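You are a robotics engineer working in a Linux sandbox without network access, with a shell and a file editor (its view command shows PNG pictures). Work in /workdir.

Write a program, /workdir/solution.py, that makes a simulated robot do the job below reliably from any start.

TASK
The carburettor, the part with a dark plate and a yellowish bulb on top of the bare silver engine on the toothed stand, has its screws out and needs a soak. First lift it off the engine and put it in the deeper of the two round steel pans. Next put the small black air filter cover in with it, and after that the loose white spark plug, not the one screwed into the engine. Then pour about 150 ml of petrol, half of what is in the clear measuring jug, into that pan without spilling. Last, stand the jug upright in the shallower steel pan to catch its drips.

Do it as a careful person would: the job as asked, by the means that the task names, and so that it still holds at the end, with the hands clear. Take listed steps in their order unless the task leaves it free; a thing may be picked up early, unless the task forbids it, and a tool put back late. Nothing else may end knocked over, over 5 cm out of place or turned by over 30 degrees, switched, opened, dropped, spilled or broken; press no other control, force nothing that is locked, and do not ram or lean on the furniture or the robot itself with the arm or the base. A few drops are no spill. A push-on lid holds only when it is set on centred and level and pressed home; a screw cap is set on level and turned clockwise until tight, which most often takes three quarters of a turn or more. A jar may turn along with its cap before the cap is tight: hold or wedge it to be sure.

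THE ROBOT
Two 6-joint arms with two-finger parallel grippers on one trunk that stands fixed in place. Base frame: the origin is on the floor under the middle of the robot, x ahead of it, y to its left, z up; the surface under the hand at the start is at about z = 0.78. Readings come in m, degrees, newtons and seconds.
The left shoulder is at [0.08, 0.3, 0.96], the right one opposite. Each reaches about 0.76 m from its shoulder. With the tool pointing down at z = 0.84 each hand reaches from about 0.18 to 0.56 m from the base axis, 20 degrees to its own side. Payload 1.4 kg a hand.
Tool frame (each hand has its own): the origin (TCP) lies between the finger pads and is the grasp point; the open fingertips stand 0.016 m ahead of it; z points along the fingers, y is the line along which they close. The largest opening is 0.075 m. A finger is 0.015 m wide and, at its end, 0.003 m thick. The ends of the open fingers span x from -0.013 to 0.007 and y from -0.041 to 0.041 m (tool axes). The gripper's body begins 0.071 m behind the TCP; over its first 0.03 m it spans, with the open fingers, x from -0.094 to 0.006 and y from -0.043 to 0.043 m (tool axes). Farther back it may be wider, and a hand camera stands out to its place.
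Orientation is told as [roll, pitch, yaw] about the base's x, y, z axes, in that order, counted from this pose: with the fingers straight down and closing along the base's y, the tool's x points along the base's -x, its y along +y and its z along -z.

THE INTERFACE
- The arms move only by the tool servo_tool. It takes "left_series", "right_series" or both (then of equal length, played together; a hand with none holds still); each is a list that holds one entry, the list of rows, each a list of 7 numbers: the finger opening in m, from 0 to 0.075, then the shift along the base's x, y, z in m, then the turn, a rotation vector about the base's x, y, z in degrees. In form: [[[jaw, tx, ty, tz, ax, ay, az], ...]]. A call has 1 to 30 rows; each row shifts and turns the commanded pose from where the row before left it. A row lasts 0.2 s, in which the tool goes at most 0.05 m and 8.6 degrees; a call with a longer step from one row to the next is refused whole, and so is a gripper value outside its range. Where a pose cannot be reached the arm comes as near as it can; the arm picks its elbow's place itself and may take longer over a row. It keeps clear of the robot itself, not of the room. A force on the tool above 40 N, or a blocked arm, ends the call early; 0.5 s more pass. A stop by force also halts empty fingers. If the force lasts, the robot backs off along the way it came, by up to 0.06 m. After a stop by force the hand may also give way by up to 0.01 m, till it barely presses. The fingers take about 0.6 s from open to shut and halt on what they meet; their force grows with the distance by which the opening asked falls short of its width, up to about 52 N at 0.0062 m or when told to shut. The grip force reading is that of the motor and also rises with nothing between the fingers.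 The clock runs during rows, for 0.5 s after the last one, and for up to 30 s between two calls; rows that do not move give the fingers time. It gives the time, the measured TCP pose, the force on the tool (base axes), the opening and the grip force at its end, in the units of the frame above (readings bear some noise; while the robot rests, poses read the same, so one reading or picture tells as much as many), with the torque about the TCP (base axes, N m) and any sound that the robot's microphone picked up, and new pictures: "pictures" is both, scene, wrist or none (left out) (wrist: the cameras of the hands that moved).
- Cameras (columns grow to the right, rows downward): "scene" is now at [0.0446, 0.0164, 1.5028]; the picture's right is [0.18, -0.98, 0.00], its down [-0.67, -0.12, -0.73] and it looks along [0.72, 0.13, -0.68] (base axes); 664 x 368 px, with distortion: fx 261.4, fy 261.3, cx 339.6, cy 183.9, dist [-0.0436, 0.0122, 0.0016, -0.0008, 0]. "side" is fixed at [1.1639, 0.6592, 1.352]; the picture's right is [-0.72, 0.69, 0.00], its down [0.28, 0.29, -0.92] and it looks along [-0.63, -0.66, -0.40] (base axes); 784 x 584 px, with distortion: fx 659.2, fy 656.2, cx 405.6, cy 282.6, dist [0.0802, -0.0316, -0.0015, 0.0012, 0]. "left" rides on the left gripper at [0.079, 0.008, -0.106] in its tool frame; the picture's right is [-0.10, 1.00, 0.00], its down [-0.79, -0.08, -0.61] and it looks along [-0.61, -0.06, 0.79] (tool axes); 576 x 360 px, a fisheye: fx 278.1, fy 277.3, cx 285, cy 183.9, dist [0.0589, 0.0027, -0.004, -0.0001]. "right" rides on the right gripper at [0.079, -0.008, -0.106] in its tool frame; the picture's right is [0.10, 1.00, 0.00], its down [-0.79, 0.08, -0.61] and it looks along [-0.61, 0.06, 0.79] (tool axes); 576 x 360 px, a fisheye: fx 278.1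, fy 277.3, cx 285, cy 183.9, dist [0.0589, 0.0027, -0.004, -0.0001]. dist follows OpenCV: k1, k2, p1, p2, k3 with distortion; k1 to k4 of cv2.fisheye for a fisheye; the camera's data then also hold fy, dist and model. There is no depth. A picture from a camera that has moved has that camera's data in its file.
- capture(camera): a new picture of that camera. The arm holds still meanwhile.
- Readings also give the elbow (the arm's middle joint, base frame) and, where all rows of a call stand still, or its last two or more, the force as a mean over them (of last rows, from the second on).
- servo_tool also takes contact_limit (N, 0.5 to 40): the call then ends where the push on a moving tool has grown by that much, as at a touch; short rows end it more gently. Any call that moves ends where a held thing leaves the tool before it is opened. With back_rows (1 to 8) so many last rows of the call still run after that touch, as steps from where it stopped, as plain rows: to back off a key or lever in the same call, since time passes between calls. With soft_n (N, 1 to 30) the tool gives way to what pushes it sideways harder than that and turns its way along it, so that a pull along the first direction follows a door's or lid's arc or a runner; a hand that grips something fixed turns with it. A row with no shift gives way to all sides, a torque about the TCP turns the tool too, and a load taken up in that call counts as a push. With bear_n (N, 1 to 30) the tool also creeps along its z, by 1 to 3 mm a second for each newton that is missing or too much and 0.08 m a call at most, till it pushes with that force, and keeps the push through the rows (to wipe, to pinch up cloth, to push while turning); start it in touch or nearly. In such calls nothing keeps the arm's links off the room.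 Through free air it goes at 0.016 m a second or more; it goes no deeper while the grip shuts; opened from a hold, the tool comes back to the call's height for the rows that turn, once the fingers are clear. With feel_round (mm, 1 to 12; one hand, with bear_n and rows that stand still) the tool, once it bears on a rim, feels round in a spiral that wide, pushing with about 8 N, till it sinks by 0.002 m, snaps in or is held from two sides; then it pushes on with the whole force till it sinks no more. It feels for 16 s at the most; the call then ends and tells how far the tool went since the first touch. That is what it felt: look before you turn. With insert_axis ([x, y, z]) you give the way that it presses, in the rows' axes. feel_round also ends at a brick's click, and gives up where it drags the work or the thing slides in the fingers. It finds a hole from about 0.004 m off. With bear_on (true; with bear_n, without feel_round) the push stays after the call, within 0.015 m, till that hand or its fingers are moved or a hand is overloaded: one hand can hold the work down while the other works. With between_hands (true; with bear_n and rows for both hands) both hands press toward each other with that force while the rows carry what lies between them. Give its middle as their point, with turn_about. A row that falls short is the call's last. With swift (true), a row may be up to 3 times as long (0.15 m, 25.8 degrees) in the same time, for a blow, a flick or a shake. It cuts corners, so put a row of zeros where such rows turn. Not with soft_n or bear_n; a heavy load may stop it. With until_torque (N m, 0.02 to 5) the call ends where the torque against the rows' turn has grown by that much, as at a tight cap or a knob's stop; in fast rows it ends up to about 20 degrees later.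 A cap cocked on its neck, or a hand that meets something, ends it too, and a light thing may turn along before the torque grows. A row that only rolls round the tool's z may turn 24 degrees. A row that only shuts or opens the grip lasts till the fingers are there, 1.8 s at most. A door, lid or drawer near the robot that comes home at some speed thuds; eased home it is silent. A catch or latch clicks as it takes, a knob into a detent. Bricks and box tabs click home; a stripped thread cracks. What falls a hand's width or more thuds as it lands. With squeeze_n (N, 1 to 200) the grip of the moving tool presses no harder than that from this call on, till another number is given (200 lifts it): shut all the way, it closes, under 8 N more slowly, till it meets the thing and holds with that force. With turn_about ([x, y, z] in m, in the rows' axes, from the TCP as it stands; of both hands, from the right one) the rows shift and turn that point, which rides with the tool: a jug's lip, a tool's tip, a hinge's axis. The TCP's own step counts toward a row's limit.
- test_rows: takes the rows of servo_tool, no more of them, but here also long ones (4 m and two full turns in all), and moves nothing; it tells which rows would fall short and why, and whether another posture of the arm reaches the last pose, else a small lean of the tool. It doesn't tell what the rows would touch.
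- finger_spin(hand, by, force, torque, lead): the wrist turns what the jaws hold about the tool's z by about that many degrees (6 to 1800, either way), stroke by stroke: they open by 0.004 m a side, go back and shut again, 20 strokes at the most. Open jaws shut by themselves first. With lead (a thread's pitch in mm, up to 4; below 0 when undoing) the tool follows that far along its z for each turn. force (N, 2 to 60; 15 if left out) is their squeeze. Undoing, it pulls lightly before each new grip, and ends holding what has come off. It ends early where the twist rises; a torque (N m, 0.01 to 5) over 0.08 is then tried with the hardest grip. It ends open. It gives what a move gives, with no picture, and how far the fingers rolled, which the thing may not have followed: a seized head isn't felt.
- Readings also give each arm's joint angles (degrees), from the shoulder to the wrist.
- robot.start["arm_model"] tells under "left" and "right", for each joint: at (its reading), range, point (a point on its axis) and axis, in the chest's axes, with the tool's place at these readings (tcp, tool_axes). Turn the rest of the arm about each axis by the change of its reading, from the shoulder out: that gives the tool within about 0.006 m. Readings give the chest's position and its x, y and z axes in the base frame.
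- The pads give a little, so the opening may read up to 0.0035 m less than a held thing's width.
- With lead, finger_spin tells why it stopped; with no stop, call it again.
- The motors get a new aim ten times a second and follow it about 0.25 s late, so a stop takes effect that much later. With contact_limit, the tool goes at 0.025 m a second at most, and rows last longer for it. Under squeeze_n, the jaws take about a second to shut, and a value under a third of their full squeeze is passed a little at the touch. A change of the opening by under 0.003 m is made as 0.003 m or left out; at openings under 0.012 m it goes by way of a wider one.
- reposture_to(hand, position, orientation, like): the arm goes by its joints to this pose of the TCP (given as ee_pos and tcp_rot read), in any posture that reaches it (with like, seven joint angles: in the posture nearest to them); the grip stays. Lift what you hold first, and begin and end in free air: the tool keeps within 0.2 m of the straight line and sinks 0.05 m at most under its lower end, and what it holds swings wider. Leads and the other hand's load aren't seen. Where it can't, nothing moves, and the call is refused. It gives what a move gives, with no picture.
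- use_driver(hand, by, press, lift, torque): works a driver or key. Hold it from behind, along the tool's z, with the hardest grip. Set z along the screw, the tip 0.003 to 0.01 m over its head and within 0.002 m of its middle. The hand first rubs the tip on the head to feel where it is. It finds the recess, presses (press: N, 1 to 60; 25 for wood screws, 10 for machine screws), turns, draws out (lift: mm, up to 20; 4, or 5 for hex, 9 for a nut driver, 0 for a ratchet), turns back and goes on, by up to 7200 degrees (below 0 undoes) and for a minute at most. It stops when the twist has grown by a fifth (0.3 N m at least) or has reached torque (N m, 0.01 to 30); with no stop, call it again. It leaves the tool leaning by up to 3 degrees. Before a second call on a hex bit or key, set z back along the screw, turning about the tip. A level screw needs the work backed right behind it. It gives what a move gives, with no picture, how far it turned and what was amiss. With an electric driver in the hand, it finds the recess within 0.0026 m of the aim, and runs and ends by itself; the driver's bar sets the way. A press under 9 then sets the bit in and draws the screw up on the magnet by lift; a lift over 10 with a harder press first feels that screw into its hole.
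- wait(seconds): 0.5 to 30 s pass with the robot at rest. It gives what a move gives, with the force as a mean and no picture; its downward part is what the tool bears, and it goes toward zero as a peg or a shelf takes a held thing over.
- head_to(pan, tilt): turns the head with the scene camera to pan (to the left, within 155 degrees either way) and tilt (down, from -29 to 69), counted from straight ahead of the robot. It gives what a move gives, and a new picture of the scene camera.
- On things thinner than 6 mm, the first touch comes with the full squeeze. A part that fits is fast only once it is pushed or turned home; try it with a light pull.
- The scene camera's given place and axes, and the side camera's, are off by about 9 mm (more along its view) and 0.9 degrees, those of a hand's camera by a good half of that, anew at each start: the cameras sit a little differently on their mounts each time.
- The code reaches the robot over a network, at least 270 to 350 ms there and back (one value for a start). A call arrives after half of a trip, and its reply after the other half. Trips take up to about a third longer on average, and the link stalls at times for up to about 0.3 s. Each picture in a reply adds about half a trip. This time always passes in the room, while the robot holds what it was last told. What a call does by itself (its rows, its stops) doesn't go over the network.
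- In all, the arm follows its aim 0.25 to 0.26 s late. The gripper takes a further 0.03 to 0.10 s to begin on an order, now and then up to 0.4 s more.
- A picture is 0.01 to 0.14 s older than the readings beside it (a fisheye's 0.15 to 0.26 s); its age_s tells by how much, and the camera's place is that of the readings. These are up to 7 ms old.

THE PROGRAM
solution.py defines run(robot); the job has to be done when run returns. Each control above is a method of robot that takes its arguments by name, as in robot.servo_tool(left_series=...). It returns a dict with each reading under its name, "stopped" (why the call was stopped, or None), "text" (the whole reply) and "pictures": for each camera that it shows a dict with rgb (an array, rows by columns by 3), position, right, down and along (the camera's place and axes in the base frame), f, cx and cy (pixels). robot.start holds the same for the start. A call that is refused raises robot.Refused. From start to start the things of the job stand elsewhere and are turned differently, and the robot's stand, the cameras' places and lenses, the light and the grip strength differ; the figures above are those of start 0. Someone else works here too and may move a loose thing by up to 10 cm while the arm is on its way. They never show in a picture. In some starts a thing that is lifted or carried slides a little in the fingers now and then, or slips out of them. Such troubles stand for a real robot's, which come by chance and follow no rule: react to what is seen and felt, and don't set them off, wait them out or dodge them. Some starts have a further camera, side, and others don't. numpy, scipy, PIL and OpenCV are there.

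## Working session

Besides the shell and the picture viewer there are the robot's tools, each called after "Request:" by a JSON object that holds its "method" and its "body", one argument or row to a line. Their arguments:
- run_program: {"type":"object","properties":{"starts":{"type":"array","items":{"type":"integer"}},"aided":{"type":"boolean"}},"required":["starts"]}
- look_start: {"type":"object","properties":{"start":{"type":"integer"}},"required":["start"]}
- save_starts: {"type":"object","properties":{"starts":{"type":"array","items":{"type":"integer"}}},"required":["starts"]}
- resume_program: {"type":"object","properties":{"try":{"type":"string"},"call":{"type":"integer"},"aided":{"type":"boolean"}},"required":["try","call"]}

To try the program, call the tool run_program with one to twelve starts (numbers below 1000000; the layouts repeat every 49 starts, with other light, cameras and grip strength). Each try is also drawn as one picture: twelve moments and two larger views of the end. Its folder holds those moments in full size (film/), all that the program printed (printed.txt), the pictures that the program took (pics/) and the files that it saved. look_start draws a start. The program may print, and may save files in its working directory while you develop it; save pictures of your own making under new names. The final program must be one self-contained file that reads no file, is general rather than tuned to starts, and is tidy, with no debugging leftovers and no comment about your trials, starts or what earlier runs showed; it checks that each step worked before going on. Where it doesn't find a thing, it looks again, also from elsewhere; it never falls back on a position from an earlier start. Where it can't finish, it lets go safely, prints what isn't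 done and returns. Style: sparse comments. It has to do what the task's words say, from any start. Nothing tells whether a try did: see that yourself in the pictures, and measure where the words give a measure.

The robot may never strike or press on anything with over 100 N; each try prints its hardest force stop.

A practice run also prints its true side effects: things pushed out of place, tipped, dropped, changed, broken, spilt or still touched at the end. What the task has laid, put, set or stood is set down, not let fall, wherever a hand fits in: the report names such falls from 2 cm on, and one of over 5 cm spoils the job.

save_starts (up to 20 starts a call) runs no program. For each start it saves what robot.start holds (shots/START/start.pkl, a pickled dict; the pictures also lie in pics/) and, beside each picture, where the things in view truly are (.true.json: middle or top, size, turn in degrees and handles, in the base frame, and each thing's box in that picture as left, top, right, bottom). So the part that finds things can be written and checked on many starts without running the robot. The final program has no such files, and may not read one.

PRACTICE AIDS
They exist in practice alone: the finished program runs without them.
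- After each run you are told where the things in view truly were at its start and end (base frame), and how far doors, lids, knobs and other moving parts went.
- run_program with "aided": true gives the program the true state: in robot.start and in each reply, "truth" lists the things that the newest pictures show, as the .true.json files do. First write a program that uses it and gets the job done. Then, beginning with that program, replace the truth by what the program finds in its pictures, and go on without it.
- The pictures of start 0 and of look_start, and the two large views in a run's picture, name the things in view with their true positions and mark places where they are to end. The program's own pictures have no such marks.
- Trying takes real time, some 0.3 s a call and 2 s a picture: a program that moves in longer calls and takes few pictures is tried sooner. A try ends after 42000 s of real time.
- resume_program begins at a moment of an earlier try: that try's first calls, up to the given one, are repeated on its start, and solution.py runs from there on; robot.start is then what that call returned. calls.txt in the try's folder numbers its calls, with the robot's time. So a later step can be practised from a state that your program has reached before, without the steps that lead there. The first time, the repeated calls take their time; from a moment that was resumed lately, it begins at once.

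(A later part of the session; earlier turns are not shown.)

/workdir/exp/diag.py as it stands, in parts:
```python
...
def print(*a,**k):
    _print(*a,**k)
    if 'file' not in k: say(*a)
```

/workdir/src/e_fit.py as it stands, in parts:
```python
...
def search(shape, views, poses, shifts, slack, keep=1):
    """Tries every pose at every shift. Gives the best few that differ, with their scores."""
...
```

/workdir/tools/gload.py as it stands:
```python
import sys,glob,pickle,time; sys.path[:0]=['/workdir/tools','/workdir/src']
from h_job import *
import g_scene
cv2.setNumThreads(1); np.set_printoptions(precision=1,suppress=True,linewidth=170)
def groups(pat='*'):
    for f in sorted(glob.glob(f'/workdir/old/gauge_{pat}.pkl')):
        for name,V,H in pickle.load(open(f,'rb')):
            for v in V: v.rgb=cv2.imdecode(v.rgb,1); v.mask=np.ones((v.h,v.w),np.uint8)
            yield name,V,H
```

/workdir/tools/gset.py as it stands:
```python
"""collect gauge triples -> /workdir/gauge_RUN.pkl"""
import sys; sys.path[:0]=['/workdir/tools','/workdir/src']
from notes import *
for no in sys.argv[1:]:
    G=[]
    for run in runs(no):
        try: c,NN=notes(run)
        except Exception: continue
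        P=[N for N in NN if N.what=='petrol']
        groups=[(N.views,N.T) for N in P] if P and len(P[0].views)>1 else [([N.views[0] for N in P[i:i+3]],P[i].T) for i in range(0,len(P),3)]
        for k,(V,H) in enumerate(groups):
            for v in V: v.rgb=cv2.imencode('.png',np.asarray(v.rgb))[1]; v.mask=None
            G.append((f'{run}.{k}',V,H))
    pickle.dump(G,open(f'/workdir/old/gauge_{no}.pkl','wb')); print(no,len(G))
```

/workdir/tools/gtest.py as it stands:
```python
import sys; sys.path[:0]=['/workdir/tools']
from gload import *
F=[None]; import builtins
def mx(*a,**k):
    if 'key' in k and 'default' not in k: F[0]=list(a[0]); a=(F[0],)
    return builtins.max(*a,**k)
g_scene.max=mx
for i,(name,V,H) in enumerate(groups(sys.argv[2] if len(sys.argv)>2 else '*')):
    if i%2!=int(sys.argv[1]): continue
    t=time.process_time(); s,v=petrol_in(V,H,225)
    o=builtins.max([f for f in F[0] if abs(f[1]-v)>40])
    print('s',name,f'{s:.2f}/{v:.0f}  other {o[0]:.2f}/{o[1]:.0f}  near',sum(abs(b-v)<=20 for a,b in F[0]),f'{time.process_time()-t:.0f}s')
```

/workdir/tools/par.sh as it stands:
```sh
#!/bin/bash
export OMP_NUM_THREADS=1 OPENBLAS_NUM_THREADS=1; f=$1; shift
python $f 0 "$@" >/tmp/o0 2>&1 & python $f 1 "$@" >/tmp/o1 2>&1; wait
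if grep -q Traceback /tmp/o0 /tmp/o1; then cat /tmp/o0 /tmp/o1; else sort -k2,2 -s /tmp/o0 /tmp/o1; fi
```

```bash
cd /workdir; for s in 113 115 116 127; do echo == $s; grep -A14 "dropping" runs/023_start$s/diag.txt | cut -c1-150 | head -34; done; grep dropping runs/023_start119/diag.txt; grep petrol runs/023_start*/diag.txt | cut -c1-90
```

```text
== 113
[131] dropping cover [ 0.315 -0.073  0.9  ]
[132] Trouble: DEV DROP
[147] identify tin 3 0.58 err -1,2,-0 yaw 0 tilt 1/0 guess err -3,3,-1 yaw 0 tilt 0/0 1s
[158] identify cover 3 0.21 err 82,183,748 yaw -135 tilt 90/180 guess err 102,161,742 yaw 124 tilt 138/180 7s
[168] identify cover 3 0.30 err 69,174,757 yaw -27 tilt 110/180 guess err 98,158,760 yaw 166 tilt 105/180 6s
[177] identify cover 3 0.18 err 220,-248,768 yaw -18 tilt 137/180 guess err 192,-227,797 yaw -28 tilt 23/180 7s
[185] identify cover 3 0.11 err 328,168,742 yaw -177 tilt 138/180 guess err 322,197,748 yaw -134 tilt 90/180 6s
[190] track cover raised was err 69,174,757 yaw -27 tilt 110/180 now err 69,174,757 yaw -27 tilt 110/180 1s
[190] Trouble: the air filter cover is not where it was
[203] identify tin 3 0.54 err -0,2,-0 yaw 0 tilt 0/0 guess err -3,3,-1 yaw 0 tilt 0/0 1s
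[213] identify cover 3 0.25 err 79,198,746 yaw -63 tilt 113/180 guess err 69,174,757 yaw -27 tilt 110/180 6s
[221] identify cover 3 0.24 err 79,197,746 yaw -64 tilt 113/180 guess err 69,174,757 yaw -27 tilt 110/180 6s
[227] identify cover 3 0.13 err 169,302,763 yaw 41 tilt 101/180 guess err 178,321,742 yaw -68 tilt 138/180 5s
[233] identify cover 3 0.14 err 317,198,748 yaw -87 tilt 134/180 guess err 315,210,742 yaw -152 tilt 138/180 6s
[238] track cover raised was err 79,198,746 yaw -63 tilt 113/180 now err 79,198,746 yaw -63 tilt 113/180 1s
== 115
[151] dropping cover [ 0.434 -0.039  0.939]
[152] Trouble: DEV DROP
[166] identify tin 3 0.41 err 2,2,-0 yaw 0 tilt 0/0 guess err 1,1,-1 yaw 0 tilt 0/0 1s
[177] identify cover 3 0.22 err 4,33,-46 yaw -97 tilt 138/132 guess err 31,0,-40 yaw -27 tilt 90/132 6s
[187] identify cover 3 0.21 err 20,19,-40 yaw -41 tilt 96/132 guess err 31,0,-40 yaw -27 tilt 90/132 6s
[195] identify cover 3 0.18 err -162,516,-43 yaw -120 tilt 130/132 guess err -141,549,-25 yaw 21 tilt 90/132 7s
[202] identify cover 3 0.10 err 145,398,-37 yaw 156 tilt 107/132 guess err 175,417,-28 yaw -135 tilt 105/132 6s
[212] identify cover 3 0.21 err 21,22,-39 yaw 4 tilt 90/132 guess err 31,-4,-40 yaw -27 tilt 90/132 5s
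[220] identify cover 2 0.21 err 183,244,-22 yaw 43 tilt 125/132 guess err 217,245,-28 yaw -159 tilt 105/132 4s
[228] identify cover 3 0.09 err 156,383,-47 yaw -64 tilt 14/132 guess err 193,398,-54 yaw 27 tilt 180/132 5s
[238] identify cover 3 0.26 err 4,-6,-2 yaw 93 tilt 138/132 guess err 1,2,-11 yaw -141 tilt 180/132 8s
[248] identify cover 3 0.12 err 150,391,-47 yaw -168 tilt 149/132 guess err 184,418,-46 yaw 15 tilt 138/132 5s
[251] identify cover 1 0.09 err 269,267,-19 yaw -48 tilt 91/132 guess err 284,288,-46 yaw -165 tilt 138/132 3s
[261] identify plug 3 0.45 err -0,2,1 yaw -1 tilt 90/90 guess err -2,0,1 yaw -15 tilt 90/90 1s
[267] track plug False was err -0,2,1 yaw -1 tilt 90/90 now err -0,2,1 yaw -1 tilt 90/90 1s
--
[285] dropping plug [ 0.433 -0.068  0.913]
[286] Trouble: DEV DROP
[301] identify tin 3 0.48 err 2,3,-0 yaw 0 tilt 0/0 guess err 1,1,-1 yaw 0 tilt 0/0 1s
[312] identify plug 3 0.22 err -13,-10,27 yaw 88 tilt 67/103 guess err -28,6,50 yaw 109 tilt 90/103 2s
[322] identify plug 3 0.25 err -11,-9,22 yaw 91 tilt 90/103 guess err -28,6,50 yaw 109 tilt 90/103 3s
[328] identify plug 3 0.24 err 56,-30,6 yaw 133 tilt 86/103 guess err 48,-60,-2 yaw 139 tilt 90/103 3s
[337] identify plug 3 0.10 err -134,341,2 yaw 169 tilt 60/103 guess err -100,338,-2 yaw -131 tilt 90/103 2s
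[337] Done; poured about 0 of 0 ml.
[339] cpu 225 real 1330
== 116
[79] dropping carb [ 0.408 -0.063  0.912]
[80] Trouble: DEV DROP
[94] identify tin 3 0.55 err 2,1,-1 yaw 0 tilt 0/0 guess err 0,3,-1 yaw 0 tilt 0/0 1s
[105] identify carb 3 0.27 err -2,-2,0 yaw 0 tilt 1/0 guess err -3,-2,0 yaw 0 tilt 0/0 14s
[115] identify carb 3 0.26 err -2,-3,0 yaw 0 tilt 1/0 guess err -3,-2,0 yaw 0 tilt 0/0 15s
[121] identify carb 3 0.00 err -57,5,59 yaw -143 tilt 82/0 guess err -71,-143,22 yaw 104 tilt 103/0 17s
[128] identify carb 2 0.05 err 322,428,0 yaw -149 tilt 180/0 guess err 297,406,14 yaw 58 tilt 74/0 11s
[128] Trouble: no way to grip the carburettor
[141] identify tin 3 0.54 err 2,1,-0 yaw 0 tilt 0/0 guess err 0,3,-1 yaw 0 tilt 0/0 1s
[152] identify carb 3 0.26 err -2,-3,0 yaw -0 tilt 0/0 guess err -3,-2,0 yaw 0 tilt 0/0 14s
[162] identify carb 3 0.26 err -2,-3,0 yaw -0 tilt 1/0 guess err -3,-2,0 yaw 0 tilt 0/0 14s
[168] identify carb 3 -0.02 err -71,-15,21 yaw -142 tilt 69/0 guess err -71,-143,22 yaw 104 tilt 103/0 17s
[175] identify carb 2 0.15 err 358,744,20 yaw 11 tilt 150/0 guess err 297,406,14 yaw 58 tilt 74/0 9s
[181] identify carb 3 -0.07 err 168,723,22 yaw -137 tilt 109/0 guess err 358,744,20 yaw 11 tilt 150/0 13s
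[181] Trouble: no way to grip the carburettor
== 127
[83] dropping carb [0.454 0.009 0.983]
[84] Trouble: DEV DROP
[97] identify tin 3 0.51 err 0,0,-0 yaw 0 tilt 1/0 guess err -0,-3,-1 yaw 0 tilt 0/0 1s
[108] identify carb 3 0.45 err -4,-2,2 yaw -0 tilt 29/28 guess err -16,0,16 yaw -132 tilt 102/28 18s
[114] track carb False was err -4,-2,2 yaw -0 tilt 29/28 now err -8,1,0 yaw 0 tilt 29/28 1s
[120] track carb False was err -8,1,0 yaw 0 tilt 29/28 now err -10,5,0 yaw -0 tilt 29/28 1s
[128] in_hand carb was err -4,8,2 yaw 4 tilt 30/28 now err -8,-1,6 yaw 1 tilt 29/28 w 0.0588 1s
[131] in_hand carb was err -5,1,2 yaw 2 tilt 1/2 now err -5,0,2 yaw 2 tilt 1/2 w 0.0588 1s
[132] track tin False was err 3,5,-0 yaw 0 tilt 1/0 now err -1,-1,1 yaw 0 tilt 1/0 2s
[139] release carb [-11.   9.  26.]
[144] after carb 2 0.37 was err -4,-0,6 yaw -1 tilt 0/0 now err -4,1,-1 yaw 0 tilt 2/0
[153] identify cover 3 0.53 err -1,5,0 yaw -0 tilt 0/0 guess err -1,9,0 yaw -7 tilt 0/0 1s
[158] track cover False was err -1,5,0 yaw -0 tilt 0/0 now err -2,4,1 yaw 0 tilt 0/0 1s
[162] track cover True was err -60,-25,1 yaw 0 tilt 0/0 now err -1,5,0 yaw -1 tilt 0/0 1s
[162] Trouble: the air filter cover has been moved
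--
[198] dropping cover [0.423 0.011 0.905]
[199] Trouble: DEV DROP
[212] identify tin 3 0.52 err -0,1,-0 yaw 0 tilt 1/0 guess err -2,-1,-1 yaw 0 tilt 0/0 1s
[223] identify cover 3 0.46 err -1,-2,1 yaw -0 tilt 16/17 guess err 1,-0,-18 yaw 170 tilt 180/17 8s
[228] track cover False was err -1,-2,1 yaw -0 tilt 16/17 now err -1,-2,1 yaw -0 tilt 16/17 1s
[235] track cover False was err -1,-2,1 yaw -0 tilt 16/17 now err -1,-3,2 yaw -0 tilt 16/17 1s
[244] in_hand cover was err -5,-3,3 yaw -10 tilt 17/16 now err -4,-2,4 yaw -1 tilt 16/16 w 0.0564 0s
[247] in_hand cover was err -1,-3,3 yaw -0 tilt 1/1 now err -1,-3,3 yaw 0 tilt 1/1 w 0.0564 0s
[248] track tin False was err -0,1,-0 yaw 0 tilt 1/0 now err -2,-1,1 yaw 0 tilt 1/0 2s
[254] release cover [-8. 10. 59.]
[259] after cover 2 0.26 was err 1,-5,8 yaw -0 tilt 1/4 now err 9,-3,-1 yaw 5 tilt 34/4
[260] identify cover 2 0.28 err -2,-2,-6 yaw -176 tilt 180/4 guess err 1,-5,8 yaw -0 tilt 1/4 6s
[270] identify plug 3 0.26 err 70,-398,1 yaw -31 tilt 90/90 guess err 74,-414,1 yaw 30 tilt 90/90 1s
[280] identify plug 3 0.27 err 71,-398,1 yaw -36 tilt 90/90 guess err 74,-414,1 yaw 30 tilt 90/90 1s
[288] identify plug 3 0.48 err -1,3,1 yaw -1 tilt 90/90 guess err -2,-2,1 yaw 0 tilt 90/90 1s
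[85] dropping carb [0.508 0.007 1.05 ]
runs/023_start104/diag.txt:[297] petrol 0.52 306 4s {'tilt': 46}
runs/023_start104/diag.txt:[322] petrol 0.57 152 4s {'tilt': 24}
runs/023_start108/diag.txt:[311] petrol 0.42 306 4s {'tilt': 45}
runs/023_start108/diag.txt:[332] petrol 0.47 168 4s {'tilt': 24}
runs/023_start111/diag.txt:[285] petrol 0.53 308 4s {'tilt': 46}
runs/023_start111/diag.txt:[306] petrol 0.48 148 4s {'tilt': 24}
runs/023_start112/diag.txt:[293] petrol 0.42 298 4s {'tilt': 46}
runs/023_start112/diag.txt:[317] petrol 0.37 145 3s {'tilt': 24}
runs/023_start113/diag.txt:[435] Not done (the air filter cover has been moved): put the a
runs/023_start114/diag.txt:[297] petrol 0.47 306 4s {'tilt': 46}
runs/023_start114/diag.txt:[321] petrol 0.49 149 4s {'tilt': 24}
runs/023_start116/diag.txt:[322] Not done (no way to grip the carburettor): put the carbur
runs/023_start119/diag.txt:[659] Not done (the carburettor is nowhere to be seen): put the
```

```bash
cd /workdir; cat > tools/idstat.py <<'EOF'
import glob,re,sys,collections
import numpy as np
S=collections.defaultdict(list)
for no in sys.argv[1:]:
  for f in sorted(glob.glob(f'/workdir/runs/{no}_start*/diag.txt')):
    handled=set()
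    for l in open(f):
        m=re.search(r'(in_hand|dropping) (\w+)',l)
        if m: handled.add(m.group(2))
        m=re.search(r'identify (\w+) (\d) (\S+) err (\S+) yaw (\S+)',l)
        if m:
            e=np.linalg.norm([float(x) for x in m.group(4).split(',')]); n=m.group(1)
            S[n,n in handled and n!='jug',e<20].append((float(m.group(3)),re.search(r'(\d+)_start(\d+)',f).group(2)))
for k in sorted(S):
    v=sorted(S[k]); print(k[0],'handled' if k[1] else 'fresh','TRUE' if k[2] else 'false',len(v),'median',v[len(v)//2][0],' '.join(f'{a}({b})' for a,b in (v[:6] if k[2] else v[-6:])))
EOF
python tools/idstat.py 017 018 019 020 023; grep "jug" runs/023_start111/diag.txt | head -5 | cut -c1-150; python tools/gset.py 023; tools/par.sh tools/gtest.py 023
```

```text
carb fresh false 19 median 0.18 0.19(28) 0.2(20) 0.2(20) 0.2(20) 0.2(28) 0.31(20)
carb fresh TRUE 39 median 0.37 0.21(28) 0.21(9) 0.24(29) 0.25(2) 0.26(18) 0.27(21)
carb handled false 209 median 0.05 0.23(19) 0.23(19) 0.23(26) 0.23(56) 0.26(19) 0.35(26)
carb handled TRUE 36 median 0.26 0.15(57) 0.18(56) 0.18(60) 0.18(60) 0.19(60) 0.19(60)
cover fresh TRUE 35 median 0.56 0.46(104) 0.46(23) 0.48(25) 0.49(111) 0.51(127) 0.51(24)
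cover handled false 46 median 0.2 0.28(18) 0.3(113) 0.32(18) 0.35(18) 0.35(25) 0.39(113)
cover handled TRUE 21 median 0.4 0.26(115) 0.26(53) 0.28(127) 0.29(52) 0.34(104) 0.34(18)
dish fresh false 1 median 0.05 0.05(76)
dish fresh TRUE 26 median 0.34 0.21(81) 0.25(81) 0.28(81) 0.29(104) 0.3(28) 0.31(29)
jug fresh false 13 median 0.08 0.08(76) 0.08(81) 0.08(81) 0.09(76) 0.09(81) 0.15(76)
jug fresh TRUE 54 median 0.32 0.13(81) 0.17(81) 0.17(81) 0.18(81) 0.18(81) 0.18(81)
plug fresh false 21 median 0.18 0.24(18) 0.26(127) 0.27(127) 0.28(18) 0.35(18) 0.39(18)
plug fresh TRUE 42 median 0.44 0.16(18) 0.17(18) 0.23(18) 0.23(18) 0.23(18) 0.23(18)
plug handled false 13 median 0.21 0.22(115) 0.23(9) 0.24(115) 0.25(115) 0.26(5) 0.38(9)
plug handled TRUE 6 median 0.39 0.32(9) 0.38(60) 0.39(53) 0.39(73) 0.41(57) 0.45(52)
tin fresh false 32 median 0.09 0.13(28) 0.14(0) 0.18(25) 0.19(5) 0.32(5) 0.38(5)
tin fresh TRUE 120 median 0.53 0.4(2) 0.41(115) 0.41(29) 0.42(23) 0.42(24) 0.42(28)
[217] identify jug 3 0.30 err 1,-2,1 yaw 1 tilt 0/0 guess err 2,0,0 yaw -12 tilt 0/0 3s
[222] track jug False was err 1,-2,1 yaw 1 tilt 0/0 now err 1,-1,2 yaw 1 tilt 1/0 2s
[229] track jug False was err 1,-1,2 yaw 1 tilt 1/0 now err 0,-1,3 yaw -1 tilt 1/0 2s
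[242] release jug [-210.  -23.   77.]
[253] identify jug 3 0.40 err 0,-2,1 yaw 2 tilt 1/0 guess err -3,1,0 yaw -6 tilt 0/0 2s
023 10
s 023_start104.0 0.52/306  other 0.09/151  near 7 4s
s 023_start104.1 0.57/152  other 0.10/416  near 7 4s
s 023_start108.0 0.42/306  other 0.11/136  near 7 4s
s 023_start108.1 0.47/168  other 0.21/53  near 6 4s
s 023_start111.0 0.53/308  other 0.08/90  near 7 4s
s 023_start111.1 0.48/148  other 0.11/352  near 7 4s
s 023_start112.0 0.42/299  other 0.22/26  near 8 4s
s 023_start112.1 0.37/145  other 0.08/256  near 6 4s
s 023_start114.0 0.47/306  other 0.10/144  near 7 4s
s 023_start114.1 0.49/149  other 0.08/423  near 6 4s
```

```bash
cd /workdir; ls; ls runs | tail -30; wc -l src/*.py
```

```text
drops.json
exp
map.pkl
mode.txt
old
pics
prep.pkl
runs
shots
shots_x
solution.py
src
start0
tools
v
020_start50
020_start52
020_start53
020_start56
020_start57
020_start60
020_start73
020_start76
020_start80
020_start81
021_start100
021_start103
021_start104
021_start107
021_start108
021_start110
021_start111
021_start112
021_start113
021_start114
023_start104
023_start108
023_start111
023_start112
023_start113
023_start114
023_start115
023_start116
023_start119
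023_start127
   242 src/a_geom.py
   283 src/b_calib.py
   150 src/c_arm.py
   191 src/d_plan.py
   295 src/e_fit.py
   113 src/f_things.py
   235 src/g_scene.py
   624 src/h_job.py
  2133 total
```

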